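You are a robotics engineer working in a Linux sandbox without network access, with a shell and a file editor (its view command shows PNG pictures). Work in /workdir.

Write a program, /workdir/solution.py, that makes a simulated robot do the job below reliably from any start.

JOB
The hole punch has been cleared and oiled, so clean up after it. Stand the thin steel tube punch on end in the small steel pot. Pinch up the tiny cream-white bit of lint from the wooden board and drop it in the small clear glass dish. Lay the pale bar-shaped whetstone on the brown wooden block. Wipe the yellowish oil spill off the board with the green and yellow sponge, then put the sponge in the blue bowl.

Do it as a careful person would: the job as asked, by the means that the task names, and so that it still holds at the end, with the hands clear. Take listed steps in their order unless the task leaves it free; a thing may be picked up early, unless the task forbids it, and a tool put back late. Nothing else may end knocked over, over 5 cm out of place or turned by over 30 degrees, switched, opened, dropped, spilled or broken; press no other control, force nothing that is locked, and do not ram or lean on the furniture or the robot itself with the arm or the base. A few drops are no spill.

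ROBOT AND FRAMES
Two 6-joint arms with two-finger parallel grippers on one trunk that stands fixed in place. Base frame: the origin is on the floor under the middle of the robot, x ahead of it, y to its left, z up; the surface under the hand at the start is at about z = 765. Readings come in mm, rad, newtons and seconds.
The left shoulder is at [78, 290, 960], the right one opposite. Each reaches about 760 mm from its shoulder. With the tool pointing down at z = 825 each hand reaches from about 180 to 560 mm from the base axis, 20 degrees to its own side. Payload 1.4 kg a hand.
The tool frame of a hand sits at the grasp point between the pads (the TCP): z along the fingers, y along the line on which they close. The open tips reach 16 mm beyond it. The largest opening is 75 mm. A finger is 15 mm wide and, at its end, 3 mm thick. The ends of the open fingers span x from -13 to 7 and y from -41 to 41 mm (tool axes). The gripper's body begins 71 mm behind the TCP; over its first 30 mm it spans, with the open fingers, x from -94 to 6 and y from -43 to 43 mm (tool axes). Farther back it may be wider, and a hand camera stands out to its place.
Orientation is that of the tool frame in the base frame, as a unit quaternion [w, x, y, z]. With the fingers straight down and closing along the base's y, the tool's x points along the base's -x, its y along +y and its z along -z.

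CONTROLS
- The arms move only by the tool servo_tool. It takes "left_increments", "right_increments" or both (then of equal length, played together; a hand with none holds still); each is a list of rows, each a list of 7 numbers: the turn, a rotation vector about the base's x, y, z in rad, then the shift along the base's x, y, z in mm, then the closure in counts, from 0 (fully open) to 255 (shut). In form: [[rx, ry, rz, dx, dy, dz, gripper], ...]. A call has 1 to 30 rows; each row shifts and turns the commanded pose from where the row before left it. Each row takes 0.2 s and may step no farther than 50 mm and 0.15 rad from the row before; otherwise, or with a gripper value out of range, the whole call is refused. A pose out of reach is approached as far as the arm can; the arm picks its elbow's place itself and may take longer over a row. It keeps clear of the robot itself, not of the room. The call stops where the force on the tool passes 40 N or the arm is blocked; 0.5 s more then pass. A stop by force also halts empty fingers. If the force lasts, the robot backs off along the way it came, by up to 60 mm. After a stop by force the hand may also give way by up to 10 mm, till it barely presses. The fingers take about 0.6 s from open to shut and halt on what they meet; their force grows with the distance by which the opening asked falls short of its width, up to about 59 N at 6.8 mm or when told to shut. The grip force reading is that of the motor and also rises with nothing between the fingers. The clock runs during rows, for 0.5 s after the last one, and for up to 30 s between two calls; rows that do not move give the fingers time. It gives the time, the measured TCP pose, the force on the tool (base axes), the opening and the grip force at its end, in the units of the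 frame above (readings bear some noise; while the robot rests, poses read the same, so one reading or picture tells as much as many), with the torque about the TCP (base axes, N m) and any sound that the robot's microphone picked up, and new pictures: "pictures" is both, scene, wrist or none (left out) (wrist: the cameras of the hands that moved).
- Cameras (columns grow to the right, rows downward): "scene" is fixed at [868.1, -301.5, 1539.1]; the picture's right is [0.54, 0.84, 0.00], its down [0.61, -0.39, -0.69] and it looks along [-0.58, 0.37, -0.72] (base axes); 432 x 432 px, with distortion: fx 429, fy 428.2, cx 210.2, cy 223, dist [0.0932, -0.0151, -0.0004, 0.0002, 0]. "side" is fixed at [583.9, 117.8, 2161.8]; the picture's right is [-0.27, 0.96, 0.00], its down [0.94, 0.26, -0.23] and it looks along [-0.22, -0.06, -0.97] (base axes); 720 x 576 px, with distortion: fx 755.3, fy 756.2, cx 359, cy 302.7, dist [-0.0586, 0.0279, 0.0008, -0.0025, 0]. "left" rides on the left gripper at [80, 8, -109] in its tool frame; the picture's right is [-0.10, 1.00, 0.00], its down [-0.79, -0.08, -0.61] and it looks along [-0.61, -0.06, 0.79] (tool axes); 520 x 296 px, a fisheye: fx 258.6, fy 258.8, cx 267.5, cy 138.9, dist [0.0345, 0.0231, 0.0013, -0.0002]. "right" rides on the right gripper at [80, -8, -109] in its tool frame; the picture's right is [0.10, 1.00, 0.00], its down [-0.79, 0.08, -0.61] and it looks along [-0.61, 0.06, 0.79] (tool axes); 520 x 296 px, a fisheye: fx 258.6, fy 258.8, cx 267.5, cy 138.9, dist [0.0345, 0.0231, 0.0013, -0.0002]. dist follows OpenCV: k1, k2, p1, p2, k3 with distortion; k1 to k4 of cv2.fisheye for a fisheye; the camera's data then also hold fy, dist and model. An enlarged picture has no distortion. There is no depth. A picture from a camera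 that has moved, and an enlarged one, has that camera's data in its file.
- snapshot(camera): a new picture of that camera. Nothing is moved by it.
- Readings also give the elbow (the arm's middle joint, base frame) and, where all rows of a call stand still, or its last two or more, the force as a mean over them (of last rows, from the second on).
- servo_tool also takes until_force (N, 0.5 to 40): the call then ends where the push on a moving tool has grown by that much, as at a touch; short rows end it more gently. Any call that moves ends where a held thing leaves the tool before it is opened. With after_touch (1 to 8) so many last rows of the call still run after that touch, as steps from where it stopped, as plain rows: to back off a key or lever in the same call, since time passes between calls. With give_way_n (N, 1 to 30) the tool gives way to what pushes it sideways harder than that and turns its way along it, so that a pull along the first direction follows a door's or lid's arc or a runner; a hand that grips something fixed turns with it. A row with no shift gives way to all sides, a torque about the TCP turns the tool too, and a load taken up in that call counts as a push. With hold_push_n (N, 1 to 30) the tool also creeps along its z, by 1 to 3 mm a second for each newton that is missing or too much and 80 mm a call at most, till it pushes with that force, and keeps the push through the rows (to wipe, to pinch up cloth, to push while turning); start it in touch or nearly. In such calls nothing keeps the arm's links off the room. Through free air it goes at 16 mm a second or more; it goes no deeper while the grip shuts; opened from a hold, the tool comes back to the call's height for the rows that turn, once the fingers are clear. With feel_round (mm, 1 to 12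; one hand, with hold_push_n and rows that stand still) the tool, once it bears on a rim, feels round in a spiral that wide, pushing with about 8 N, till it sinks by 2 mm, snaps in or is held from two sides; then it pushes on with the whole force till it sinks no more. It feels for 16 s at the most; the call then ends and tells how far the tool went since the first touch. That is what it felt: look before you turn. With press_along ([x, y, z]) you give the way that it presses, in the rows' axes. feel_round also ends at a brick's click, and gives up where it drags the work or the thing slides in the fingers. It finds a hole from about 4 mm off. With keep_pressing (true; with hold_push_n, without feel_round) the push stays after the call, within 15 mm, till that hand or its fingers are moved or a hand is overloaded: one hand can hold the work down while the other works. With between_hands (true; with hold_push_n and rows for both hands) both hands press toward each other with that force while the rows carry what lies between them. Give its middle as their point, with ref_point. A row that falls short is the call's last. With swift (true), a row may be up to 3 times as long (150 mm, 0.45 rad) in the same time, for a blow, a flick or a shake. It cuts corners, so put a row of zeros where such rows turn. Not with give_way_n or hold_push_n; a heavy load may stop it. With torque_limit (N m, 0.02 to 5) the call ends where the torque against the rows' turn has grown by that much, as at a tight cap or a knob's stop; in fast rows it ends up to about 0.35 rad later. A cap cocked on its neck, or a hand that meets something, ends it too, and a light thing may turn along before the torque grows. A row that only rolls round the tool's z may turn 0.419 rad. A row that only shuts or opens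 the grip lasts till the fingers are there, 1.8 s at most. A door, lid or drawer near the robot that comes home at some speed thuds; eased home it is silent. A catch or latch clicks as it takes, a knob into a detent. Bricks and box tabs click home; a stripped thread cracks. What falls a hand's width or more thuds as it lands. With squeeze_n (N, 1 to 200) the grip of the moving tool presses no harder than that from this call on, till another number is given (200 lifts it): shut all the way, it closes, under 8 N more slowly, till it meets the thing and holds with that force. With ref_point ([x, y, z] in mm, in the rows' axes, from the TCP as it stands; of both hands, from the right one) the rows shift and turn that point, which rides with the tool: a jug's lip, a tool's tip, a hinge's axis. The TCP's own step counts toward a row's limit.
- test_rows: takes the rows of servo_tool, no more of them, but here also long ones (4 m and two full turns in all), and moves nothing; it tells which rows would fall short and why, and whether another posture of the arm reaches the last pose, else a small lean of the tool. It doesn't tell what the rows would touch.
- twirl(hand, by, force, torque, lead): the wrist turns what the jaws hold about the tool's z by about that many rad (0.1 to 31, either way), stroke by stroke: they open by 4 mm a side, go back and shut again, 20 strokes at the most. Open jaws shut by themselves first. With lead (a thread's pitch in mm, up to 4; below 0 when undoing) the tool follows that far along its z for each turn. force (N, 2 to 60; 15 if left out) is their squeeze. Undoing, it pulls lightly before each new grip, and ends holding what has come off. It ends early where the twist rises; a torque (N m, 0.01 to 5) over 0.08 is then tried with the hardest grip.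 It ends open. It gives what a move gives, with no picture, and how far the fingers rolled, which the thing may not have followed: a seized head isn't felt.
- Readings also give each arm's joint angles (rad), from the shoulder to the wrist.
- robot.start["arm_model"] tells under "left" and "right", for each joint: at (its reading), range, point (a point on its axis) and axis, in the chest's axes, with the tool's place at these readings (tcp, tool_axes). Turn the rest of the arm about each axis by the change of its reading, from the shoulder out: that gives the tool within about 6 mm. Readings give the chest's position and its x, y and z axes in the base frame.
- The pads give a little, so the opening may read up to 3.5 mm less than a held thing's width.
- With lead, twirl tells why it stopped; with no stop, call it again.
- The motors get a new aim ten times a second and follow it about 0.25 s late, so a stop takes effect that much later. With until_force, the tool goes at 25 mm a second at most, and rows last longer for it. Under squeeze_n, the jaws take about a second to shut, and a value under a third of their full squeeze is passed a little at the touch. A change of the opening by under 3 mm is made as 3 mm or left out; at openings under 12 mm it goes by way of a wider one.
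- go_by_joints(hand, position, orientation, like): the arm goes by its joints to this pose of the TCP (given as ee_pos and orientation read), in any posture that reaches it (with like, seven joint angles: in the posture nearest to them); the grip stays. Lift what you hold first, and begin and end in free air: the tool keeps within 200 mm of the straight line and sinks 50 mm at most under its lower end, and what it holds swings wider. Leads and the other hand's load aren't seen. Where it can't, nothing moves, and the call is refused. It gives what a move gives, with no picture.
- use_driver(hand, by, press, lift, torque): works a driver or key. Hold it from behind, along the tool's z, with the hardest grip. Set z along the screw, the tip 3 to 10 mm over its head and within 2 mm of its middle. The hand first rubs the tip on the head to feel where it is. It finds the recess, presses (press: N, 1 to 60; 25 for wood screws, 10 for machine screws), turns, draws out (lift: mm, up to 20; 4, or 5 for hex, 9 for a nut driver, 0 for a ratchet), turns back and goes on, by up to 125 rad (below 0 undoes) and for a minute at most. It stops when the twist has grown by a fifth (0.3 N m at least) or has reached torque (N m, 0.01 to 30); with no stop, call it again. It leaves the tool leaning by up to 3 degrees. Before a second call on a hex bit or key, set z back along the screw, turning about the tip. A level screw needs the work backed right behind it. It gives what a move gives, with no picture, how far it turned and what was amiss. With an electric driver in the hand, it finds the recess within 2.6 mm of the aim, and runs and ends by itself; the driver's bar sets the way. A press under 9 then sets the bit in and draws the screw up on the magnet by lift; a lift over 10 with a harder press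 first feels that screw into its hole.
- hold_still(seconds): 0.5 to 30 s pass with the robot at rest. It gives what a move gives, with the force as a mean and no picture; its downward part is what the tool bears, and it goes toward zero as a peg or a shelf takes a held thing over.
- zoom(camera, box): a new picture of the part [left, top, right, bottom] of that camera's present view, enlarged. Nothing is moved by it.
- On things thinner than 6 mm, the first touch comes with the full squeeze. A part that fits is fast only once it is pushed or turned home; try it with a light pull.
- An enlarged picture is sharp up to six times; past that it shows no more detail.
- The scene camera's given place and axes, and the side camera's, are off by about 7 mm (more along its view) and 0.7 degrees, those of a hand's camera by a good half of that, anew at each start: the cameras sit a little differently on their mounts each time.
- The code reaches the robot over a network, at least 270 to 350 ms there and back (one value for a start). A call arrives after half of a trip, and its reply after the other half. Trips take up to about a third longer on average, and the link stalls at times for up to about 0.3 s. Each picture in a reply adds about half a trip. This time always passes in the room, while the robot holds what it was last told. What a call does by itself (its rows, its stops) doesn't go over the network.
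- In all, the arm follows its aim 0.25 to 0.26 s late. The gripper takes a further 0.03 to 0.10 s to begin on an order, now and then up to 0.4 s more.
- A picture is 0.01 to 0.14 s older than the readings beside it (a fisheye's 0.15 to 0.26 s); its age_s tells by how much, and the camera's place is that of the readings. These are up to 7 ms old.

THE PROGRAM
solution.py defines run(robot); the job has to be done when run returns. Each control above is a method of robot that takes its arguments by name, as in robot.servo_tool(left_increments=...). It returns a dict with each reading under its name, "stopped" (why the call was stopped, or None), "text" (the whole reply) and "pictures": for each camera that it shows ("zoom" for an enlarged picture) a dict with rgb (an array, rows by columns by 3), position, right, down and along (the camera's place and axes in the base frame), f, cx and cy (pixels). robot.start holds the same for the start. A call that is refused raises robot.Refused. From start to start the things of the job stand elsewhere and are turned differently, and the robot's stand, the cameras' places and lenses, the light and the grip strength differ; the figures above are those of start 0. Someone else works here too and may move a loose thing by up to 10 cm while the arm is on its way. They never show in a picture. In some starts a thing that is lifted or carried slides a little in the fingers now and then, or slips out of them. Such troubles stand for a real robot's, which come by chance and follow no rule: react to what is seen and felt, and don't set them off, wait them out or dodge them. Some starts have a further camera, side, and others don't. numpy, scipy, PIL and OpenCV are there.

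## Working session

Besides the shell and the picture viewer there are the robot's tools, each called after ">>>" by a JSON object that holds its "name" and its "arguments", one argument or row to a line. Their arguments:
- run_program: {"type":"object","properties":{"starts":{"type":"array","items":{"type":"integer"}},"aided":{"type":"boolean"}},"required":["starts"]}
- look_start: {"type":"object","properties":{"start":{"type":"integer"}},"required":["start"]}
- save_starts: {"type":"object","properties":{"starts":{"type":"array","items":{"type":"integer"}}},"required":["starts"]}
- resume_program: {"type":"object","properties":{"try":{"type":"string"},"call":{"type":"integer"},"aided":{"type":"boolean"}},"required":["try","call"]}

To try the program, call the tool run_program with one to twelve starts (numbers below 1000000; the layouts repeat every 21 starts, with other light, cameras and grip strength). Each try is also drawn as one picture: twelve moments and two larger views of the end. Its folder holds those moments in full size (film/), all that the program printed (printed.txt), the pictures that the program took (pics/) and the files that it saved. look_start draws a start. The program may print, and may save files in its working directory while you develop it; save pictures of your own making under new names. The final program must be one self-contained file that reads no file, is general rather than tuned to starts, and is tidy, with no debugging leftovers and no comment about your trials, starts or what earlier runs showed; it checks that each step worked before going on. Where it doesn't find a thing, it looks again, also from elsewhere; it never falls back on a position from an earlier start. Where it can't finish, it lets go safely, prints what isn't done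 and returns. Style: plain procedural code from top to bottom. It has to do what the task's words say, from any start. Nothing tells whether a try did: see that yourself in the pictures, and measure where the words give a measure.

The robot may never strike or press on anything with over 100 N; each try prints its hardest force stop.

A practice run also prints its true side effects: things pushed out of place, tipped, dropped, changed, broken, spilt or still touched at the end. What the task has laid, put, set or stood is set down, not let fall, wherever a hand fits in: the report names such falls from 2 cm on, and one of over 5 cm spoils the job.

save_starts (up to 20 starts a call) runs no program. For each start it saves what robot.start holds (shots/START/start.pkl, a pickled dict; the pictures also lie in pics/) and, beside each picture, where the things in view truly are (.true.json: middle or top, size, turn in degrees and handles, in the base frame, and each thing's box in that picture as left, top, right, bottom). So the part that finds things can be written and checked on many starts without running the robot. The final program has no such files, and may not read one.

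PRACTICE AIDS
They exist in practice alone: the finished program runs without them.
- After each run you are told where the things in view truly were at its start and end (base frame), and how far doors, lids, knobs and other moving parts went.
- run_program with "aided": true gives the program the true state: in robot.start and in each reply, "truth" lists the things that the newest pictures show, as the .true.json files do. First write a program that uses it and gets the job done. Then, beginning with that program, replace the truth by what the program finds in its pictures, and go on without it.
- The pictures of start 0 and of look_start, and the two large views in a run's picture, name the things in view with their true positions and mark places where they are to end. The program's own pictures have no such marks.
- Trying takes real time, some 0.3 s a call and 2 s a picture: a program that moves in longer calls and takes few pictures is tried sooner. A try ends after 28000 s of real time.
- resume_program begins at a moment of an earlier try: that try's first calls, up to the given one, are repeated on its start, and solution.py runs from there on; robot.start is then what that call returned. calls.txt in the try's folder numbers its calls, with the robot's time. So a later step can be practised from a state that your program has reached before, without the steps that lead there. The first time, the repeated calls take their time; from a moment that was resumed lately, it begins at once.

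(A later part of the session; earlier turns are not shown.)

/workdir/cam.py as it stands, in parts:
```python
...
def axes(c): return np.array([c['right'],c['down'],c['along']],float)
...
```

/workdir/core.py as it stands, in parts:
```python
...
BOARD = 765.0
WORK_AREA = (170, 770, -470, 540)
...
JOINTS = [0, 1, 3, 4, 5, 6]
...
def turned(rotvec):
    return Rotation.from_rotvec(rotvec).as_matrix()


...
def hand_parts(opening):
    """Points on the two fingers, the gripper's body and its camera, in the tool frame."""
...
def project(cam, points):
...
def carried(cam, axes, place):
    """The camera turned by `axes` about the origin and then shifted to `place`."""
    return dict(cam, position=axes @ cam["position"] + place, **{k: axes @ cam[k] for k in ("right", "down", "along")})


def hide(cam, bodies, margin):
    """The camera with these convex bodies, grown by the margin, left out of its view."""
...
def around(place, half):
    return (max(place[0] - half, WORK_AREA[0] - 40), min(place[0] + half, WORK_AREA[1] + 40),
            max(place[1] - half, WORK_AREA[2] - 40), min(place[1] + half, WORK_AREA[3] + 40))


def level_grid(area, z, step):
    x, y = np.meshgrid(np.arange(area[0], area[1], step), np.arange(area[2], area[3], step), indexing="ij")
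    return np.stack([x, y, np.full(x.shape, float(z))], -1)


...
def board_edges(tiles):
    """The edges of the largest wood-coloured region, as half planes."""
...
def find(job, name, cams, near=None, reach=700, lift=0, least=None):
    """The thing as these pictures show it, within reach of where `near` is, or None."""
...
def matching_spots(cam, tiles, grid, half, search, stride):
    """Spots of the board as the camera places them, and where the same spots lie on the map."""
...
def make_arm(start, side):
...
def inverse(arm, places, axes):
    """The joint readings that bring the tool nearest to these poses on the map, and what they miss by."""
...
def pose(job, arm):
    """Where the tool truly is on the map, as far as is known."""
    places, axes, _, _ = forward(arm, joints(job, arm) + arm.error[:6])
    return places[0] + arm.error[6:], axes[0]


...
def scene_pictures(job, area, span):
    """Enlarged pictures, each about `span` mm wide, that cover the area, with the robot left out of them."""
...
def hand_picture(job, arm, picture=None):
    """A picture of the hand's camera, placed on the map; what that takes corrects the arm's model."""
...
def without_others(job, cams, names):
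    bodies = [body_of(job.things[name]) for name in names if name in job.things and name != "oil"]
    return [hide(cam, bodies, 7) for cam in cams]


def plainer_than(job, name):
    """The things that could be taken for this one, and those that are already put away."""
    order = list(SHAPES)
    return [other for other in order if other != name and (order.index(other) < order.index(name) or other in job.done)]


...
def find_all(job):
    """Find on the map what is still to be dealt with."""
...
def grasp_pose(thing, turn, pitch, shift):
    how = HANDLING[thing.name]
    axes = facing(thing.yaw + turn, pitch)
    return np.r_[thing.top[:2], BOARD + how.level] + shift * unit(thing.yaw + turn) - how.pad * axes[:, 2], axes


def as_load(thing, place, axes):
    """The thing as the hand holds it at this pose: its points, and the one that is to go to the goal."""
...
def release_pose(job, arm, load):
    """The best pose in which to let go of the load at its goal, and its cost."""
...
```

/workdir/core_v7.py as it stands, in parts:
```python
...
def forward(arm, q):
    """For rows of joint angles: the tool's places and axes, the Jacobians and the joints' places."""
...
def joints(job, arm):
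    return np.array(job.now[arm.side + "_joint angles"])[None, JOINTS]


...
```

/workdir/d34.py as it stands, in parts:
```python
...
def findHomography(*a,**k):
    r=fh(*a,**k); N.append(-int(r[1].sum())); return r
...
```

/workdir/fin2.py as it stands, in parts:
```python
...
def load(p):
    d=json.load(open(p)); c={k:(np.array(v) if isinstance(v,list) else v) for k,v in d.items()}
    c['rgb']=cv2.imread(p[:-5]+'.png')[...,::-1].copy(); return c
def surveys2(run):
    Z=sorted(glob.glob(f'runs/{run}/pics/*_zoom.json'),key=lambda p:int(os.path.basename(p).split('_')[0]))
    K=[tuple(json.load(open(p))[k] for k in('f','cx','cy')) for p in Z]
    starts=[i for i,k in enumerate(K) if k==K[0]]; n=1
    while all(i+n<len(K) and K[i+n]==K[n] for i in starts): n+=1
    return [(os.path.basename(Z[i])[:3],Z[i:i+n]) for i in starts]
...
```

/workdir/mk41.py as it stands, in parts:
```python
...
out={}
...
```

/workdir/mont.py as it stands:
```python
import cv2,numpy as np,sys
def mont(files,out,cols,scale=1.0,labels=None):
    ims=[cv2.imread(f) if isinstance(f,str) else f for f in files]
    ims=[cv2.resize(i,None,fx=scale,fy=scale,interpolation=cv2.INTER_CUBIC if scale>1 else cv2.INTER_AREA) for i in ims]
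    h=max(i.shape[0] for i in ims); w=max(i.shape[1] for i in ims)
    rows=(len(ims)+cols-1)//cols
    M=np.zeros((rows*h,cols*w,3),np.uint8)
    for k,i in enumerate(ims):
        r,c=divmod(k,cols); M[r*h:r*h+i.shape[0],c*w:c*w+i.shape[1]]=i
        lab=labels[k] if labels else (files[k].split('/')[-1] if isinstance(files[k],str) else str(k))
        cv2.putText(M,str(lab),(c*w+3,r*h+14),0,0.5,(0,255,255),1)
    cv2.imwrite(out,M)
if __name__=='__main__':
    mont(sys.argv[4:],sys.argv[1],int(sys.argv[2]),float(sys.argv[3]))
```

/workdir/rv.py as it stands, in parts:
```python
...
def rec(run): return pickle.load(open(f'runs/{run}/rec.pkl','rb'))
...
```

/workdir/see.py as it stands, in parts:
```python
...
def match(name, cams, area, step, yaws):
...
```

```bash
cd /workdir; cat rv.py | head -40; cat runs/050_start84013/pics/039_right.json; echo; ls runs/051_start84013/pics | grep right.png | head -6; python -c "
import json
for r,fs in (('050',('015','017','036','039')),):
  for f in fs:
    d=json.load(open(f'runs/{r}_start84013/pics/{f}_right.json')); print(r,f,d['position'],d['along'])
import glob
for p in sorted(glob.glob('runs/051_start84013/pics/*_right.json'))[:5]:
    d=json.load(open(p)); print(p[-14:],d['position'],d['along'])
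"
```

```text
import pickle,numpy as np
from core import *
from mont import mont
def rec(run): return pickle.load(open(f'runs/{run}/rec.pkl','rb'))
def surveys(R):
    out=[];last=-9
    for r in R:
        if r[2]=='zoom' and 'survey' in r[1]:
            if r[0]!=last+1: out.append([])
            out[-1].append(r[4]['zoom']); last=r[0]
    return out
def crop(T,p,z,h,n=200):
    v,_=top_view(T,level_grid((p[0]-h,p[0]+h,p[1]-h,p[1]+h),z,2*h/n)); return (np.exp(v)-10).clip(0,255).astype(np.uint8)[:n,:n,::-1].copy()
def pics(R,ns): 
    D={r[0]:r for r in R}; return [list(D[n][4].values())[0]['rgb'][...,::-1].copy() for n in ns]
{"position": [510.2, -215.7, 911.1], "right": [-0.317, 0.9484, 0.0013], "down": [-0.0238, -0.0093, 0.9997], "along": [0.9482, 0.3169, 0.0255], "f": 258.6, "cx": 267.5, "cy": 138.9, "fy": 258.8, "dist": [0.0345, 0.0231, 0.0013, -0.0002], "model": "fisheye", "age_s": 0.214}
000_right.png
015_right.png
017_right.png
031_right.png
035_right.png
050 015 [366.9, -189.9, 1004.6] [0.0733, 0.2548, -0.9642]
050 017 [365.6, -200.6, 953.2] [0.0556, 0.2362, -0.9702]
050 036 [434.5, -215.1, 915.4] [0.9453, 0.3262, 0.0114]
050 039 [510.2, -215.7, 911.1] [0.9482, 0.3169, 0.0255]
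000_right.json [183.4, -80.4, 1122.2] [0.6166, 0.061, -0.785]
015_right.json [365.9, -191.3, 1004.8] [0.077, 0.2575, -0.9632]
017_right.json [365.4, -194.2, 949.6] [0.058, 0.2577, -0.9645]
031_right.json [419.0, -216.2, 919.2] [0.9376, 0.3321, 0.1032]
035_right.json [491.6, -219.4, 905.7] [0.9589, 0.2549, 0.1249]
```

```bash
cd /workdir; cat > ur.py <<'E'
# offline replay of the hand pictures of an unaided run (start readings from a logged run of the same start)
import sys,glob,os,core
from fin2 import *
np.set_printoptions(suppress=True,linewidth=200,precision=1)
def tool_of(pic,lens0):
    A=np.array([pic[k] for k in('right','down','along')]).T; B=np.array([lens0[k] for k in('right','down','along')]).T
    R=Rotation.from_matrix(A@B.T).as_matrix(); return pic['position']-R@lens0['position'],R
def reading(arm,S,pic,lens0,width):
    p,R=tool_of(pic,lens0); e=arm.error.copy(); arm.error=np.zeros(9); lim=arm.limits.copy(); arm.limits[2,0]=0.1
    q=inverse(arm,p[None],R[None])[0][0]; arm.error=e; arm.limits=lim
    J=np.zeros(7); J[JOINTS]=q; h=arm.side
    return {**S,h+'_ee_pos':p,h+'_orientation':np.roll(Rotation.from_matrix(R).as_quat(),1),h+'_joint angles':J,h+'_width':width}
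def setup(run,logged):
    R0=rec(logged)[0]; S=dict(R0[3]); S['pictures']=R0[4]
    T=[hide(load(p),[],0) for p in surveys2(run)[0][1]]
    job=SimpleNamespace(now=S,tiles=T,arms=[make_arm(S,s) for s in('left','right')],things={},edges=board_edges(T))
    L={}
    for a in job.arms:
        hand_picture(job,a,S['pictures'][a.side]); Rr=Rotation.from_quat(np.roll(S[a.side+'_orientation'],-1)).as_matrix()
        L[a.side]=carried(S['pictures'][a.side],Rr.T,-Rr.T@S[a.side+'_ee_pos'])
    return job,S,L
_r=core.register
def reg(*a):
    r=_r(*a); print('  reg','FAIL' if r is None else (r[:3],np.degrees(r[3:]))); return r
core.register=reg
if __name__=='__main__':
    for run,fs in (('050_start84013',('015','017','036','039')),('051_start84013',('015','017','031','035'))):
        job,S,L=setup(run,'051_start84013'); arm=job.arms[1]; print(run,arm.mount,arm.mount_score)
        for f,w in zip(fs,(75,75,5.5,5.5)):
            pic=load(f'runs/{run}/pics/{f}_right.json'); job.now=reading(arm,S,pic,L['right'],w)
            hand_picture(job,arm,pic); p,R=pose(job,arm)
            print(f,'read',job.now['right_ee_pos'],'map',p,Rotation.from_matrix(R@np.diag([-1.,1,-1])).as_euler('ZYX',degrees=True)*[1,-1,1],'err',np.degrees(arm.error[:6]),arm.error[6:],arm.mount,round(arm.mount_score,2))
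E
python ur.py
```

```text
  reg (array([26.9,  0.5, -5. ]), array([2.9, 1.5, 1.4]))
  reg (array([ 38.6, -14. ,  -9.5]), array([-5. ,  0.8,  0.8]))
050_start84013 [1.  3.2 6.9] 0.8066977
  reg (array([ 0.8, 10.3,  1.1]), array([-2. , -1.9, -0.7]))
015 read [ 375.5 -158.5  871.9] map [ 410.9 -163.1  871.2] [ 60.3 -28.4  -2.9] err [-0.4  1.5  0.4  2.   5.1  0.6] [35.2 13.9 -0.3] [1.  3.2 6.9] 0.81
  reg FAIL
017 read [ 371.5 -171.6  819.7] map [ 405.  -177.   819.5] [ 56.9 -30.1  -1.5] err [-0.4  1.5  0.4  2.   5.1  0.6] [35.2 13.9 -0.3] [1.  3.2 6.9] 0.81
  reg (array([-3.4,  5.6,  5.9]), array([1.6, 0.6, 3.7]))
036 read [ 563.7 -170.7  913.2] map [ 589.9 -170.5  897.2] [10.5 48.5  5. ] err [-0.2  1.   0.2  2.9  1.4 -0.4] [35.6  8.5  2. ] [1.  3.2 6.9] 0.81
  reg (array([3. , 3. , 0.3]), array([0.2, 0.5, 0.1]))
039 read [ 639.9 -172.5  910.8] map [ 669.  -169.2  893.6] [ 9.3 48.8  6. ] err [-0.1  1.   0.1  3.5  1.2 -0.2] [40.3 10.2  2.6] [1.  3.2 6.9] 0.81
  reg (array([26.6,  0.8, -5.4]), array([2.8, 1.4, 1.4]))
  reg (array([ 38.8, -13.9,  -9.5]), array([-5. ,  0.8,  0.8]))
051_start84013 [1.  3.2 6.9] 0.8066977
  reg (array([1. , 6.8, 2. ]), array([-0.5, -2. , -0.5]))
015 read [ 375.  -159.5  872.2] map [ 410.6 -167.6  872.5] [ 61.  -26.8  -2.2] err [-0.5  1.1  0.3  1.4  4.1 -0.3] [33.6  8.1  0.4] [1.  3.2 6.9] 0.81
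  reg (array([ 1.7,  2.4, -0. ]), array([-1.2,  0. , -0.1]))
017 read [ 372.  -162.4  816.8] map [ 408.3 -168.7  817.3] [ 61.9 -28.4  -1.9] err [-0.4  1.4  0.3  1.9  5.   0.3] [36.6 12.9 -0. ] [1.  3.2 6.9] 0.81
  reg (array([-5.5,  6.3,  3.3]), array([1.6, 1. , 3.7]))
031 read [ 547.6 -171.   929.5] map [ 574.7 -171.3  913.2] [13.1 53.9  2.5] err [-0.2  1.   0.1  3.1  1.1 -0.3] [35.9  7.4  2.2] [1.  3.2 6.9] 0.81
  reg (array([-0.3,  3.8,  1.6]), array([-0. ,  0. , -0.2]))
035 read [ 623.2 -184.8  919. ] map [ 649.7 -181.3  902.9] [ 9.9 55.2  0.4] err [-0.1  0.8  0.1  3.3  1.4 -0.1] [36.  10.6  2.7] [1.  3.2 6.9] 0.81
```

```bash
cd /workdir; cat > solution.py <<'E'
def run(robot):
    r=robot.start
    print({k:r[k] for k in r if k.startswith('right_') or k=='t'})
    z=robot.zoom(camera='scene',box=[0,150,200,350])
    print([(t['name'],t['centre'],t.get('yaw'),t.get('tilt'),t.get('foot_top_z')) for t in z.get('truth') or [] if 'punch' in t['name'] or 'pot' in t['name']])
    z=robot.snapshot(camera='right')
    print([(t['name'],t['centre'],t.get('yaw'),t.get('tilt'),t.get('foot_top_z')) for t in z.get('truth') or [] if 'punch' in t['name'] or 'pot' in t['name']])
E
```

```text
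(no output)
```

>>> {"name": "resume_program", "arguments": {
  "try": "050_start84013",
  "call": 24,
  "aided": true
}}

```text
start 84013: the program ran to its end; ended at 64 s after 2 calls; force stops 0; side effects: punch is still touched; sponge was laid on the spill, not wiped over it; picture: runs/052_start84013/film.png
truly, at the start (base frame, mm): fine hole punch middle [368.0, -190.0, 768.0], turned 64.0 degrees; tool pot middle [635.0, -185.0, 790.0], turned 13.0 degrees; glass dish middle [500.0, 63.0, 774.0], turned -90.0 degrees; whetstone middle [599.0, 180.0, 788.0], turned 0.0 degrees; burnishing block middle [601.0, -35.0, 776.0], turned -105.0 degrees; sponge middle [350.0, 361.0, 781.0]; water bowl middle [603.0, 348.0, 793.0], turned 19.0 degrees; cobbler's hammer middle [501.0, -348.0, 778.0], turned 46.0 degrees; looped strap middle [609.0, -233.0, 773.0], its own corners [[260.0, -155.0, 763.0], [485.0, -531.0, 791.0], [766.0, -278.0, 765.0], [767.0, -113.0, 766.0]], 96% lying open; stitched belt middle [415.0, -420.0, 775.0], its own corners [[394.0, 66.0, 766.0], [350.0, -916.0, 770.0], [466.0, -693.0, 779.0], [429.0, -266.0, 766.0]], 100% lying open
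truly, at the end (base frame, mm): fine hole punch middle [370.0, -192.0, 768.0], turned 60.0 degrees; tool pot middle [635.0, -185.0, 790.0], turned 13.0 degrees; bit of lint middle [360.0, 100.0, 767.0], turned -90.0 degrees; glass dish middle [500.0, 63.0, 774.0], turned -90.0 degrees; whetstone middle [599.0, 180.0, 788.0], turned 0.0 degrees; burnishing block middle [601.0, -35.0, 776.0], turned -105.0 degrees; sponge middle [350.0, 361.0, 781.0]; water bowl middle [603.0, 348.0, 793.0], turned 19.0 degrees; cobbler's hammer middle [501.0, -348.0, 778.0], turned 46.0 degrees; looped strap middle [609.0, -233.0, 773.0], its own corners [[260.0, -155.0, 763.0], [485.0, -531.0, 791.0], [766.0, -278.0, 765.0], [767.0, -113.0, 766.0]], 96% lying open; stitched belt middle [415.0, -420.0, 775.0], its own corners [[394.0, 66.0, 766.0], [350.0, -916.0, 770.0], [466.0, -693.0, 779.0], [429.0, -266.0, 766.0]], 100% lying open; belt blank middle [509.0, -472.0, 726.0], its own corners [[627.0, -439.0, 781.0], [461.0, -504.0, 797.0], [289.0, -429.0, 424.0], [961.0, -478.0, 764.0]], 100% lying open; belt blank middle [494.0, -507.0, 728.0], its own corners [[847.0, -480.0, 768.0], [247.0, -485.0, 436.0], [266.0, -533.0, 751.0], [936.0, -504.0, 770.0]], 100% lying open; belt blank middle [488.0, -515.0, 734.0], its own corners [[911.0, -514.0, 771.0], [273.0, -516.0, 758.0], [276.0, -435.0, 464.0], [912.0, -532.0, 772.0]], 100% lying open; belt blank middle [500.0, -512.0, 722.0], its own corners [[941.0, -507.0, 768.0], [284.0, -399.0, 433.0], [284.0, -416.0, 427.0], [942.0, -524.0, 762.0]], 100% lying open; belt blank middle [506.0, -509.0, 737.0], its own corners [[919.0, -487.0, 766.0], [295.0, -459.0, 505.0], [295.0, -477.0, 502.0], [679.0, -524.0, 767.0]], 100% lying open
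{'t': 62.4, 'right_ee_pos': [371.9, -169.0, 774.5], 'right_orientation': [-0.23, -0.492, 0.836, -0.072], 'right_contact_force': [-2.1, -2.4, 3.1], 'right_mean force': [-3.26, -1.96, 2.56], 'right_torque': [-0.01, 0.01, -0.04], 'right_width': 5.4, 'right_grasp_force': 54.1, 'right_joint angles': [0.531, 1.077, 0.0, 1.218, 1.312, 1.714, -0.501], 'right_elbow': [277.8, -171.9, 1084.7]}
[('fine hole punch', [370.0, -192.0, 768.0], 60.0, 28, [764.0, 772.0]), ('tool pot', [635.0, -185.0, 790.0], 13.0, 0, [765.0, 815.0])]
[('fine hole punch', [370.0, -192.0, 768.0], 60.0, 28, [764.0, 772.0]), ('tool pot', [635.0, -185.0, 790.0], 13.0, 0, [765.0, 815.0])]
```

>>> {"name": "resume_program", "arguments": {
  "try": "050_start84013",
  "call": 32,
  "aided": true
}}

```text
start 84013: the program ran to its end; ended at 79 s after 2 calls; force stops 0; side effects: punch is still touched; sponge was laid on the spill, not wiped over it; picture: runs/053_start84013/film.png
truly, at the start (base frame, mm): fine hole punch middle [368.0, -190.0, 768.0], turned 64.0 degrees; tool pot middle [635.0, -185.0, 790.0], turned 13.0 degrees; glass dish middle [500.0, 63.0, 774.0], turned -90.0 degrees; whetstone middle [599.0, 180.0, 788.0], turned 0.0 degrees; burnishing block middle [601.0, -35.0, 776.0], turned -105.0 degrees; sponge middle [350.0, 361.0, 781.0]; water bowl middle [603.0, 348.0, 793.0], turned 19.0 degrees; cobbler's hammer middle [501.0, -348.0, 778.0], turned 46.0 degrees; looped strap middle [609.0, -233.0, 773.0], its own corners [[260.0, -155.0, 763.0], [485.0, -531.0, 791.0], [766.0, -278.0, 765.0], [767.0, -113.0, 766.0]], 96% lying open; stitched belt middle [415.0, -420.0, 775.0], its own corners [[394.0, 66.0, 766.0], [350.0, -916.0, 770.0], [466.0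, -693.0, 779.0], [429.0, -266.0, 766.0]], 100% lying open
truly, at the end (base frame, mm): fine hole punch middle [652.0, -167.0, 875.0], turned -8.0 degrees; tool pot middle [635.0, -185.0, 790.0], turned 13.0 degrees; glass dish middle [500.0, 63.0, 774.0], turned -90.0 degrees; whetstone middle [599.0, 180.0, 788.0], turned 0.0 degrees; burnishing block middle [601.0, -35.0, 776.0], turned -105.0 degrees; sponge middle [350.0, 361.0, 781.0]; water bowl middle [603.0, 348.0, 793.0], turned 19.0 degrees; looped strap middle [609.0, -233.0, 773.0], its own corners [[260.0, -155.0, 763.0], [485.0, -531.0, 791.0], [766.0, -278.0, 765.0], [767.0, -113.0, 766.0]], 96% lying open; cobbler's hammer middle [501.0, -348.0, 778.0], turned 46.0 degrees; oily skewer middle [720.0, 0.0, 766.0], turned -90.0 degrees; leather strap middle [929.0, -247.0, 773.0], its own corners [[901.0, -289.0, 769.0], [889.0, -442.0, 763.0], [929.0, -716.0, 766.0], [989.0, 221.0, 772.0]], 100% lying open; short skewer middle [750.0, 100.0, 766.0], turned -90.0 degrees; leather strap middle [943.0, -159.0, 771.0], its own corners [[894.0, -22.0, 767.0], [893.0, -115.0, 770.0], [968.0, -722.0, 764.0], [989.0, 398.0, 772.0]], 100% lying open; leather strap middle [946.0, -144.0, 774.0], its own corners [[896.0, -22.0, 770.0], [893.0, -115.0, 773.0], [983.0, -564.0, 774.0], [977.0, 457.0, 770.0]], 100% lying open; leather strap middle [942.0, -104.0, 767.0], its own corners [[893.0, 377.0, 763.0], [929.0, -734.0, 767.0], [986.0, -435.0, 761.0], [912.0, 527.0, 770.0]], 100% lying open; leather strap middle [947.0, -219.0, 770.0], its own corners [[900.0, 188.0, 766.0], [893.0, -625.0, 774.0], [982.0, -297.0, 764.0], [985.0, -141.0, 770.0]], 100% lying open
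{'t': 77.6, 'right_ee_pos': [639.2, -172.6, 910.2], 'right_orientation': [0.442, -0.1, 0.887, 0.094], 'right_contact_force': [-3.1, 0.0, 0.0], 'right_torque': [0.01, -0.05, -0.04], 'right_width': 5.4, 'right_grasp_force': 54.1, 'right_joint angles': [0.185, 0.682, 0.0, 1.438, 0.089, 1.459, 0.016], 'right_elbow': [242.8, -265.9, 1164.7]}
[('fine hole punch', [652.0, -167.0, 875.0], -8.0, 83, [836.0, 914.0]), ('tool pot', [635.0, -185.0, 790.0], 13.0, 0, [765.0, 815.0])]
[('fine hole punch', [652.0, -167.0, 875.0], -8.0, 83, [836.0, 914.0]), ('tool pot', [635.0, -185.0, 790.0], 13.0, 0, [765.0, 815.0])]
```

```bash
cd /workdir; cat > ur2.py <<'E'
from ur import *
def eul(R): return Rotation.from_matrix(R@np.diag([-1.,1,-1])).as_euler('ZYX',degrees=True)*[1,-1,1]
run='050_start84013'; RR=rec('051_start84013'); R0=RR[0]; S=dict(R0[3]); S['pictures']=R0[4]
Z=[load(p) for p in surveys2(run)[0][1]]
class Rb:
    start=S
    def zoom(s,**k): return {'pictures':{'zoom':Z.pop(0)}}
job=SimpleNamespace(robot=Rb(),now=RR[2][3],arms=[make_arm(S,s) for s in('left','right')],things={},old_things={},done=set(),doubted=set(),last_arm=None)
job.tiles=scene_pictures(job,WORK_AREA,330); job.edges=board_edges(job.tiles); job.old_tiles=job.tiles; job.now=S; L={}
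for a in job.arms:
    hand_picture(job,a,S['pictures'][a.side]); Rr=Rotation.from_quat(np.roll(S[a.side+'_orientation'],-1)).as_matrix()
    L[a.side]=carried(S['pictures'][a.side],Rr.T,-Rr.T@S[a.side+'_ee_pos'])
find_all(job); arm=job.arms[1]; print(job.things['punch'],job.things['pot'])
pickle.dump((job.tiles,job.things,job.edges),open('v/u.pkl','wb'))
def show(f):
    p,R=pose(job,arm); print(f,'read',job.now['right_ee_pos'],eul(Rotation.from_quat(np.roll(job.now['right_orientation'],-1)).as_matrix()),'map',p,eul(R),'err',np.degrees(arm.error[:6]),arm.error[6:])
for f in ('015','017'):
    pic=load(f'runs/{run}/pics/{f}_right.json'); job.now=reading(arm,S,pic,L['right'],75); show(f)
    cam=hand_picture(job,arm,pic); show(f)
    new=find(job,'punch',without_others(job,[cam],plainer_than(job,'punch')),job.things['punch'],12,0,0.22); print(new)
    if new: job.things['punch']=new
job.now={**S,'right_ee_pos': np.array([371.9, -169.0, 774.5]), 'right_orientation': [-0.23, -0.492, 0.836, -0.072],'right_width': 5.4,'right_joint angles': [0.531, 1.077, 0.0, 1.218, 1.312, 1.714, -0.501]}
show('grip'); print('plan',grasp_pose(job.things['punch'],0,-28,17)[0]); arm.load=as_load(job.things['punch'],*pose(job,arm)); print(arm.load.anchor,arm.load.pitch)
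(p,R),c=release_pose(job,arm,arm.load); print('release',p,eul(R),c)
for f in ('036','039'):
    pic=load(f'runs/{run}/pics/{f}_right.json'); job.now=reading(arm,S,pic,L['right'],5.4); show(f)
    cam=hand_picture(job,arm,pic); show(f); p,R=pose(job,arm); print('   anchor at',p+R@arm.load.anchor)
E
python ur2.py
```

```text
  reg (array([26.9,  0.5, -5. ]), array([2.9, 1.5, 1.4]))
  reg (array([ 38.6, -14. ,  -9.5]), array([-5. ,  0.8,  0.8]))
namespace(name='punch', top=array([ 396.8, -192. ,  768. ]), yaw=np.float64(63.0), score=0.753108561038971) namespace(name='pot', top=array([ 659., -183.,  815.]), yaw=0, score=0.9638416767120361)
015 read [ 375.5 -158.5  871.9] [ 60.5 -22.7   0.1] map [ 410.  -173.4  870.1] [ 62.4 -27.6   0.2] err [-0.8  1.4  0.5  2.1  3.1 -1.7] [35.8  3.  -0.2]
  reg (array([ 0.8, 10.3,  1.1]), array([-2. , -1.9, -0.7]))
015 read [ 375.5 -158.5  871.9] [ 60.5 -22.7   0.1] map [ 410.9 -163.1  871.2] [ 60.3 -28.4  -2.9] err [-0.4  1.5  0.4  2.   5.1  0.6] [35.2 13.9 -0.3]
namespace(name='punch', top=array([ 389., -201.,  768.]), yaw=np.float64(57.0), score=0.3317432701587677)
017 read [ 371.5 -171.6  819.7] [ 57.1 -24.5   1.5] map [ 405.  -177.   819.5] [ 56.9 -30.1  -1.5] err [-0.4  1.5  0.4  2.   5.1  0.6] [35.2 13.9 -0.3]
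  reg FAIL
017 read [ 371.5 -171.6  819.7] [ 57.1 -24.5   1.5] map [ 405.  -177.   819.5] [ 56.9 -30.1  -1.5] err [-0.4  1.5  0.4  2.   5.1  0.6] [35.2 13.9 -0.3]
namespace(name='punch', top=array([ 393.8, -191.2,  768. ]), yaw=np.float64(63.0), score=0.5342615842819214)
grip read [ 371.9 -169.   774.5] [ 62.6 -27.1   6.8] map [ 405.1 -174.5  774.7] [ 63.1 -32.8   4.4] err [-0.4  1.5  0.4  2.   5.1  0.6] [35.2 13.9 -0.3]
plan [ 404.  -171.1  779.6]
[27.5  0.  25.9] -32.949976229453235
release [ 659.5 -182.9  823.4] [11.1 55.   0. ] 6.576026375316632e-13
036 read [ 563.7 -170.7  913.2] [ 9.9 52.5  7.1] map [ 593.5 -176.   891.2] [ 8.8 48.7  2.4] err [-0.4  1.5  0.4  2.   5.1  0.6] [35.2 13.9 -0.3]
  reg (array([-1.1,  5.5,  5.3]), array([1.8, 0.7, 4. ]))
036 read [ 563.7 -170.7  913.2] [ 9.9 52.5  7.1] map [ 592.1 -170.5  896.6] [10.7 48.4  5.2] err [-0.2  1.1  0.1  3.   1.  -0.5] [38.2  7.8  2. ]
   anchor at [ 592.7 -168.   858.9]
039 read [ 639.9 -172.5  910.8] [ 9.  53.3  7.6] map [ 668.2 -172.2  892.7] [ 9.6 49.1  5.8] err [-0.2  1.1  0.1  3.   1.  -0.5] [38.2  7.8  2. ]
  reg (array([-3.1,  2.6,  2.1]), array([-0.3, -0.2, -0.5]))
039 read [ 639.9 -172.5  910.8] [ 9.  53.3  7.6] map [ 665.1 -169.7  894.8] [ 9.5 49.3  5.4] err [-0.1  0.9  0.1  3.   1.7 -0.3] [34.6 10.6  2.3]
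   anchor at [ 666.3 -167.   857.1]
```

```bash
cd /workdir; cat >> ur2.py <<'E'
print('-----')
import core
tiles=job.tiles
def dbg(lens,place,axes,tiles,draw=None):
    def camera(change): return carried(lens, turned(change[3:]) @ axes, place + change[:3])
    change=np.zeros(6); area=around(place+70*axes[:,2],230+(place[2]-BOARD)/2); out=[]
    for step, half, search, stride, tolerance in ((2.5, 12, 26, 5, 4), (2.5, 12, 8, 6, 2.5), (1.25, 18, 5, 10, 1.5)):
        pairs=matching_spots(camera(change),tiles,level_grid(area,BOARD,step),half,search,stride); n=len(pairs)
        if n<20: out.append((n,)); break
        agree=cv2.findHomography(pairs[:,0,:2],pairs[:,1,:2],cv2.RANSAC,tolerance,maxIters=3000)[1].ravel()>0
        pixels=project(camera(change),pairs[:,0])
        if draw is not None:
            im=cv2.resize(lens['rgb'][...,::-1],None,fx=1,fy=1).copy(); p1=project(camera(change),pairs[:,1])
            for a,b,g in zip(pixels,p1,agree): cv2.line(im,tuple(a.astype(int).tolist()),tuple(b.astype(int).tolist()),(0,255,0) if g else (0,0,255),1); cv2.circle(im,tuple(a.astype(int).tolist()),1,(0,255,0) if g else (0,0,255),-1)
            draw.append(im)
        pairs,pixels=pairs[agree],pixels[agree]
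        change=least_squares(lambda c: np.r_[(project(camera(c), pairs[:, 1]) - pixels).ravel(), c[:3] / 6, c[3:] * 40],change, loss="soft_l1", x_scale=[2] * 3 + [0.01] * 3).x
        out.append((n,int(agree.sum()),change[:3].round(1).tolist(),np.degrees(change[3:]).round(1).tolist()))
    return out
arm.load=None; rows=[]
for f,w,e in (('015',75,[-0.8,1.4,0.5,2.1,3.1,-1.7,35.8,3.,-0.2]),('017',75,[-0.4,1.5,0.4,2.,5.1,0.6,35.2,13.9,-0.3])):
    pic=load(f'runs/{run}/pics/{f}_right.json'); job.now=reading(arm,S,pic,L['right'],w); arm.error=np.r_[np.radians(e[:6]),e[6:]]
    lens=hide(carried(dict(L['right'],rgb=pic['rgb']),np.eye(3),arm.mount),hand_parts(w)[:3],4); p,R=pose(job,arm); rng=np.random.default_rng(0)
    for i in range(7):
        D=[] if i==0 else None
        print(f,dbg(lens,p+rng.normal(0,0.7,3),turned(rng.normal(0,0.003,3))@R,tiles,D))
        if D: rows.append(np.hstack(D+[D[0]*0]*(3-len(D))))
cv2.imwrite('v/a.png',np.vstack(rows))
E
python ur2.py | sed -n '/-----/,$p'
```

```text
-----
015 [(421, 103, [9.5, 6.4, 4.4], [-0.2, 2.2, 0.3]), (191, 52, [0.4, 6.1, 1.1], [0.1, -2.2, -0.8]), (204, 123, [1.4, 8.6, 1.5], [-1.4, -1.7, -0.7])]
015 [(437, 94, [15.4, 9.8, 4.9], [-2.2, 5.7, 0.9]), (186, 47, [6.3, 8.0, 6.3], [-1.3, 1.4, -0.4]), (199, 127, [0.3, 6.3, 2.9], [-0.5, -1.8, -0.5])]
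015 [(419, 92, [4.7, 8.0, 0.4], [-0.4, -1.3, -0.4]), (201, 59, [5.5, 8.1, 5.2], [-1.0, -0.3, -0.5]), (216, 171, [2.5, 6.8, 2.5], [-0.3, -2.1, -0.5])]
015 [(420, 92, [8.6, 5.4, 5.6], [-0.5, 2.1, 0.1]), (186, 53, [3.4, 4.4, 0.7], [0.5, -0.9, -0.2]), (191, 133, [0.5, 6.1, 1.7], [-0.8, -2.1, -0.6])]
015 [(431, 89, [10.8, 8.0, 4.9], [-1.0, 2.6, 1.0]), (200, 55, [2.8, 5.8, 1.5], [0.5, -1.0, -0.4]), (211, 152, [0.5, 7.3, 2.4], [-0.6, -2.0, -0.7])]
015 [(416, 85, [12.4, 6.7, 6.0], [-0.6, 3.1, 0.4]), (194, 53, [15.7, 7.4, 5.4], [-0.9, 5.2, 0.1]), (157, 97, [-0.2, 7.4, 1.6], [-0.8, -3.1, -0.6])]
015 [(421, 89, [9.7, 7.0, 5.2], [-0.8, 2.4, -0.3]), (189, 62, [7.5, 5.3, 4.8], [-0.0, 1.3, -0.3]), (188, 126, [1.7, 6.5, 2.8], [-0.7, -1.6, -0.7])]
017 [(334, 72, [-5.3, -9.6, -1.6], [5.6, -2.5, 6.1]), (133, 40, [2.4, 0.6, -5.9], [0.8, -0.4, 3.4]), (86, 33, [1.7, -1.1, -5.1], [2.1, -1.2, 3.5])]
017 [(337, 60, [2.1, 14.5, 10.5], [1.2, 1.6, -0.4]), (147, 35, [0.3, 9.6, 13.0], [1.3, 2.7, 1.3]), (41, 16, [0.5, 10.4, 12.0], [-0.1, 2.9, 1.8])]
017 [(337, 68, [7.1, 12.9, -11.3], [-0.3, -3.2, -0.6]), (154, 45, [5.0, 4.6, -8.4], [0.1, -1.2, 2.4]), (81, 28, [4.5, 0.4, -9.2], [1.9, -2.2, 2.9])]
017 [(334, 73, [3.6, 1.5, 5.5], [3.1, 1.4, 2.2]), (144, 39, [7.2, 6.1, 10.0], [0.9, 4.1, 0.3]), (58, 19, [1.5, 1.5, 2.7], [-0.1, 0.5, 0.5])]
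017 [(337, 70, [2.1, 2.7, -3.4], [2.0, -0.8, 2.5]), (133, 52, [3.0, 3.2, -2.9], [0.4, 0.5, 2.7]), (105, 43, [3.3, 0.5, -0.7], [0.5, 1.5, 0.2])]
017 [(332, 67, [4.5, 0.5, -0.1], [3.3, -0.3, 2.6]), (130, 43, [2.0, -0.3, -5.8], [2.2, -1.9, 3.3]), (85, 38, [3.2, 1.0, -1.0], [-0.1, -0.0, 0.0])]
017 [(329, 76, [3.7, 6.9, -9.3], [0.8, -2.3, 0.8]), (139, 48, [4.2, 4.3, -4.4], [-0.3, 0.5, 2.2]), (106, 44, [4.3, 0.3, -2.0], [0.3, 1.6, -0.0])]
```

View /workdir/v/a.png

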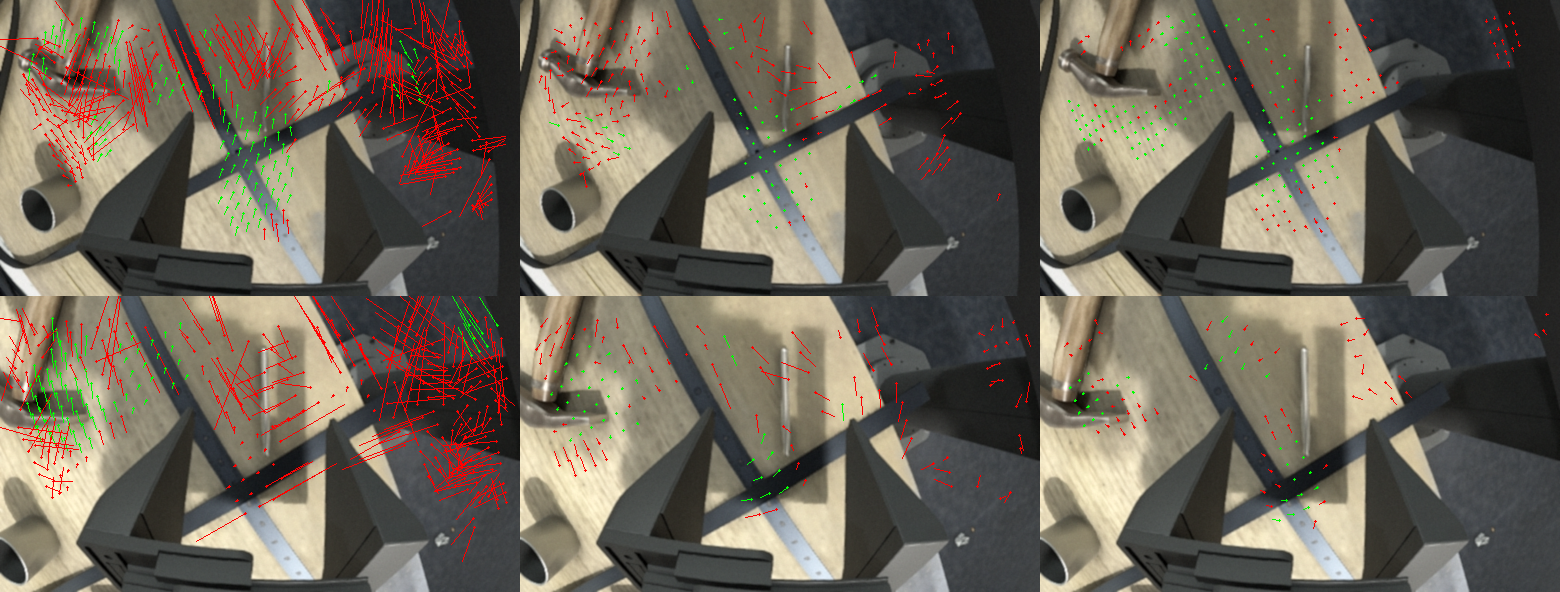

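```bash
cd /workdir; ls runs/*/rec.pkl | wc -l; ls runs/*/rec.pkl | sed 's/runs.//; s/_start.*//' | uniq -c | tr '\n' ';'; echo; du -sh runs; df -h . | tail -1; cat > rg.py <<'E'
import glob,re,numpy as np,collections
D=collections.defaultdict(list)
for p in sorted(glob.glob('runs/0[1-5]*/log.txt')):
    if p[5:8]<'014' or p[5:8]=='045': continue
    thing=None;k=0;n=0;names=iter(())
    for l in open(p):
        if 'is_in_place' in l and 'True' in l: n+=1
        if 'choose_grasp' in l: k=0; thing=['punch','lint','stone','sponge','x'][min(n,4)]
        if l.startswith('   register') and thing:
            k+=1
            if 'FAIL' in l: D[thing,min(k,5)].append((np.nan,np.nan,p[5:-8]))
            else:
                v=np.array(re.findall(r'-?\d+\.?\d*',l.split('|')[0]),float); D[thing,min(k,5)].append((np.linalg.norm(v[:3]),np.linalg.norm(v[3:6]),p[5:-8]))
for key in sorted(D):
    a=np.array([d[:2] for d in D[key]]); ok=~np.isnan(a[:,0])
    print(key,len(a),'fail',(~ok).sum(),'mm',np.percentile(a[ok,0],[50,90,100]).round(1),'deg',np.percentile(a[ok,1],[50,90,100]).round(1),[d[2] for d in D[key] if key[1] in(2,4) and (d[0]>9 or d[1]>3)][:5])
E
python rg.py
```

```text
82
      1 004;      2 005;      8 006;      2 007;      2 008;      6 009;      4 014;      4 015;      6 016;      7 017;      3 018;      3 019;      3 020;      5 021;      6 023;      6 030;      8 035;      3 039;      3 051;
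6.2G	runs
/dev/vda        252G  9.6G   72G  12% /
('lint', 1) 96 fail 1 mm [ 3.8  7.2 10.2] deg [0.6 1.1 2.5] []
('lint', 2) 92 fail 6 mm [1.4 2.2 3.4] deg [0.3 0.6 1.1] []
('lint', 3) 62 fail 4 mm [4.  5.7 9. ] deg [0.7 0.9 1.9] []
('lint', 4) 37 fail 3 mm [ 0.8  1.4 10.4] deg [0.2 0.3 1. ] ['021_start102']
('lint', 5) 5 fail 3 mm [4.3 6.8 7.4] deg [0.8 1.2 1.3] []
('punch', 1) 80 fail 0 mm [ 5.2 11.4 15. ] deg [1.  2.1 5.2] []
('punch', 2) 73 fail 7 mm [2.4 5.3 9.7] deg [0.7 1.6 4.4] ['016_start70', '035_start155']
('punch', 3) 63 fail 5 mm [ 6.6 10.9 18.7] deg [1.2 2.4 4.4] []
('punch', 4) 39 fail 4 mm [ 2.6  5.6 13.4] deg [0.4 0.9 3.3] ['035_start155']
('punch', 5) 81 fail 0 mm [ 4.4  9.2 12.1] deg [0.6 1.9 2.7] []
('sponge', 1) 85 fail 1 mm [ 4.8 10.8 18.3] deg [1.  1.7 3.7] []
('sponge', 2) 70 fail 0 mm [ 2.2  4.7 20.7] deg [0.4 1.2 3.2] ['017_start80', '030_start131']
('sponge', 3) 57 fail 0 mm [ 6.4  9.4 22.1] deg [0.7 1.5 3.6] []
('sponge', 4) 33 fail 0 mm [1.3 4.3 9.9] deg [0.2 0.6 1.4] ['018_start87']
('sponge', 5) 83 fail 0 mm [ 5.4  9.  11.8] deg [0.4 1.4 2.3] []
('stone', 1) 74 fail 8 mm [ 4.   8.4 11.4] deg [0.7 1.2 3.3] []
('stone', 2) 71 fail 23 mm [2.1 4.3 9.6] deg [0.5 0.9 1.3] ['014_start51']
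('stone', 3) 64 fail 29 mm [ 5.2  7.5 14.5] deg [0.8 1.6 2.9] []
('stone', 4) 25 fail 14 mm [2.6 6.  8. ] deg [0.4 1.  1.3] []
('stone', 5) 12 fail 1 mm [4.  5.5 9.4] deg [0.6 1.1 1.4] []
```

```bash
cd /workdir; mkdir -p rs; cat > mkrs.py <<'E'
# cases for the registration: every hand picture of the logged runs, with its prior from the chain of the old estimator
import sys,glob,re,pickle,os,cv2
cv2.setNumThreads(1)
import core_v7 as C
from core_v7 import *
def masks(job,pictures):
    for arm in job.arms:
        place, axes = pose(job, arm)
        pivots = forward(arm, joints(job, arm) + arm.error[:6])[3][0] + arm.error[6:]
        links = [pivots[i:i + 2] for i in range(5)]
        hand = [place + part @ axes.T for part in hand_parts(job.now[arm.side + "_width"])]
        pictures = [hide(hide(picture, links, 65), hand, 7) for picture in pictures]
    return pictures
def one(run):
    if os.path.exists(f'rs/{run}.pkl'): return
    R=pickle.load(open(f'runs/{run}/rec.pkl','rb')); S=dict(R[0][3],pictures=R[0][4]); log=open(f'runs/{run}/log.txt').read()
    ev=[];n=0;call=0;found={}
    for l in log.split('\n'):
        m=re.match(r'(\d+) ',l)
        if m: call=int(m[1])
        if 'is_in_place' in l and 'True' in l: n+=1
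        m=re.match(r'\s+find (\w+) s \[(.*?)\] (\S+) s',l)
        if m: found[m[1]]=SimpleNamespace(name=m[1],top=np.array(m[2].split(),float),yaw=float(m[3]),score=1)
        m=re.match(r'\s+choose_grasp (\w+) \((.*)\)',l)
        if m: ev.append((call,['punch','lint','stone','sponge','sponge'][min(n,4)],m[1],eval(m[2],{'np':np}),dict(found)))
    job=SimpleNamespace(now=S,arms=[make_arm(S,s) for s in('left','right')],edges=None); A={a.side:a for a in job.arms}
    cases=[];T=[];cur=[];got=[]
    def reg(lens,place,axes,tiles):
        r=REG(lens,place,axes,tiles); got.append(dict(lens=lens,place=place,axes=axes,old=r,tiles=len(T)-1)); return r
    C.register=reg
    def take(arm,pic,label,things):
        q=joints(job,arm); e=arm.error.copy(); hand_picture(job,arm,pic); cases.append(dict(got.pop(),run=run,label=label,side=arm.side,q=q,error=e,things=things,width=job.now[arm.side+'_width']))
    k=0;last=None
    for i,r in enumerate(R[1:],1):
        if r[2]=='servo_tool': job.now=r[3]
        elif r[2]=='zoom' and 'survey' in r[1]:
            cur.append(r[4]['zoom'])
            if i+1==len(R) or not(R[i+1][2]=='zoom' and 'survey' in R[i+1][1]):
                job.tiles=masks(job,cur); T.append(job.tiles); cur=[]
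                if job.edges is None:
                    job.edges=board_edges(job.tiles); now,job.now=job.now,S
                    for a in job.arms: take(a,S['pictures'][a.side],('start',0),{})
                    job.now=now
        elif r[2]=='snapshot':
            e=[e for e in ev if e[0]<r[0]]
            if not e or 'search' in r[1]: continue
            e=e[-1]; arm=A[r[5]['camera']]; k=k+1 if e is last else 1; last=e
            held='put_down' in r[1] or 'wipe' in r[1]
            arm.load=as_load(e[4][e[1]],*grasp_pose(e[4][e[1]],*e[3])) if held and e[1] in e[4] else None
            take(arm,r[4][arm.side],(e[1],k),e[4]); arm.load=None
    pickle.dump(dict(cases=cases,tiles=T[:max(c['tiles'] for c in cases)+1],edges=job.edges,S={k:v for k,v in S.items() if k!='pictures'}),open(f'rs/{run}.pkl','wb'))
    print(run,len(cases),flush=True)
REG=C.register
if __name__=='__main__':
    from multiprocessing import Pool
    runs=[p.split('/')[1] for p in sorted(glob.glob('runs/*/rec.pkl')) if p[5:8]>='016' and p[5:8]!='039']
    with Pool(2) as P: P.map(one,runs,1)
E
time OMP_NUM_THREADS=1 OPENBLAS_NUM_THREADS=1 python mkrs.py 2>&1 | tail -5; ls rs | wc -l; du -sh rs
```

```text
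035_start155 25
035_start158 17
051_start115518 17
051_start84013 17
051_start52509 22
50
2.1G	rs
real	8m46.138s
user	15m34.164s
sys	0m50.414s
```

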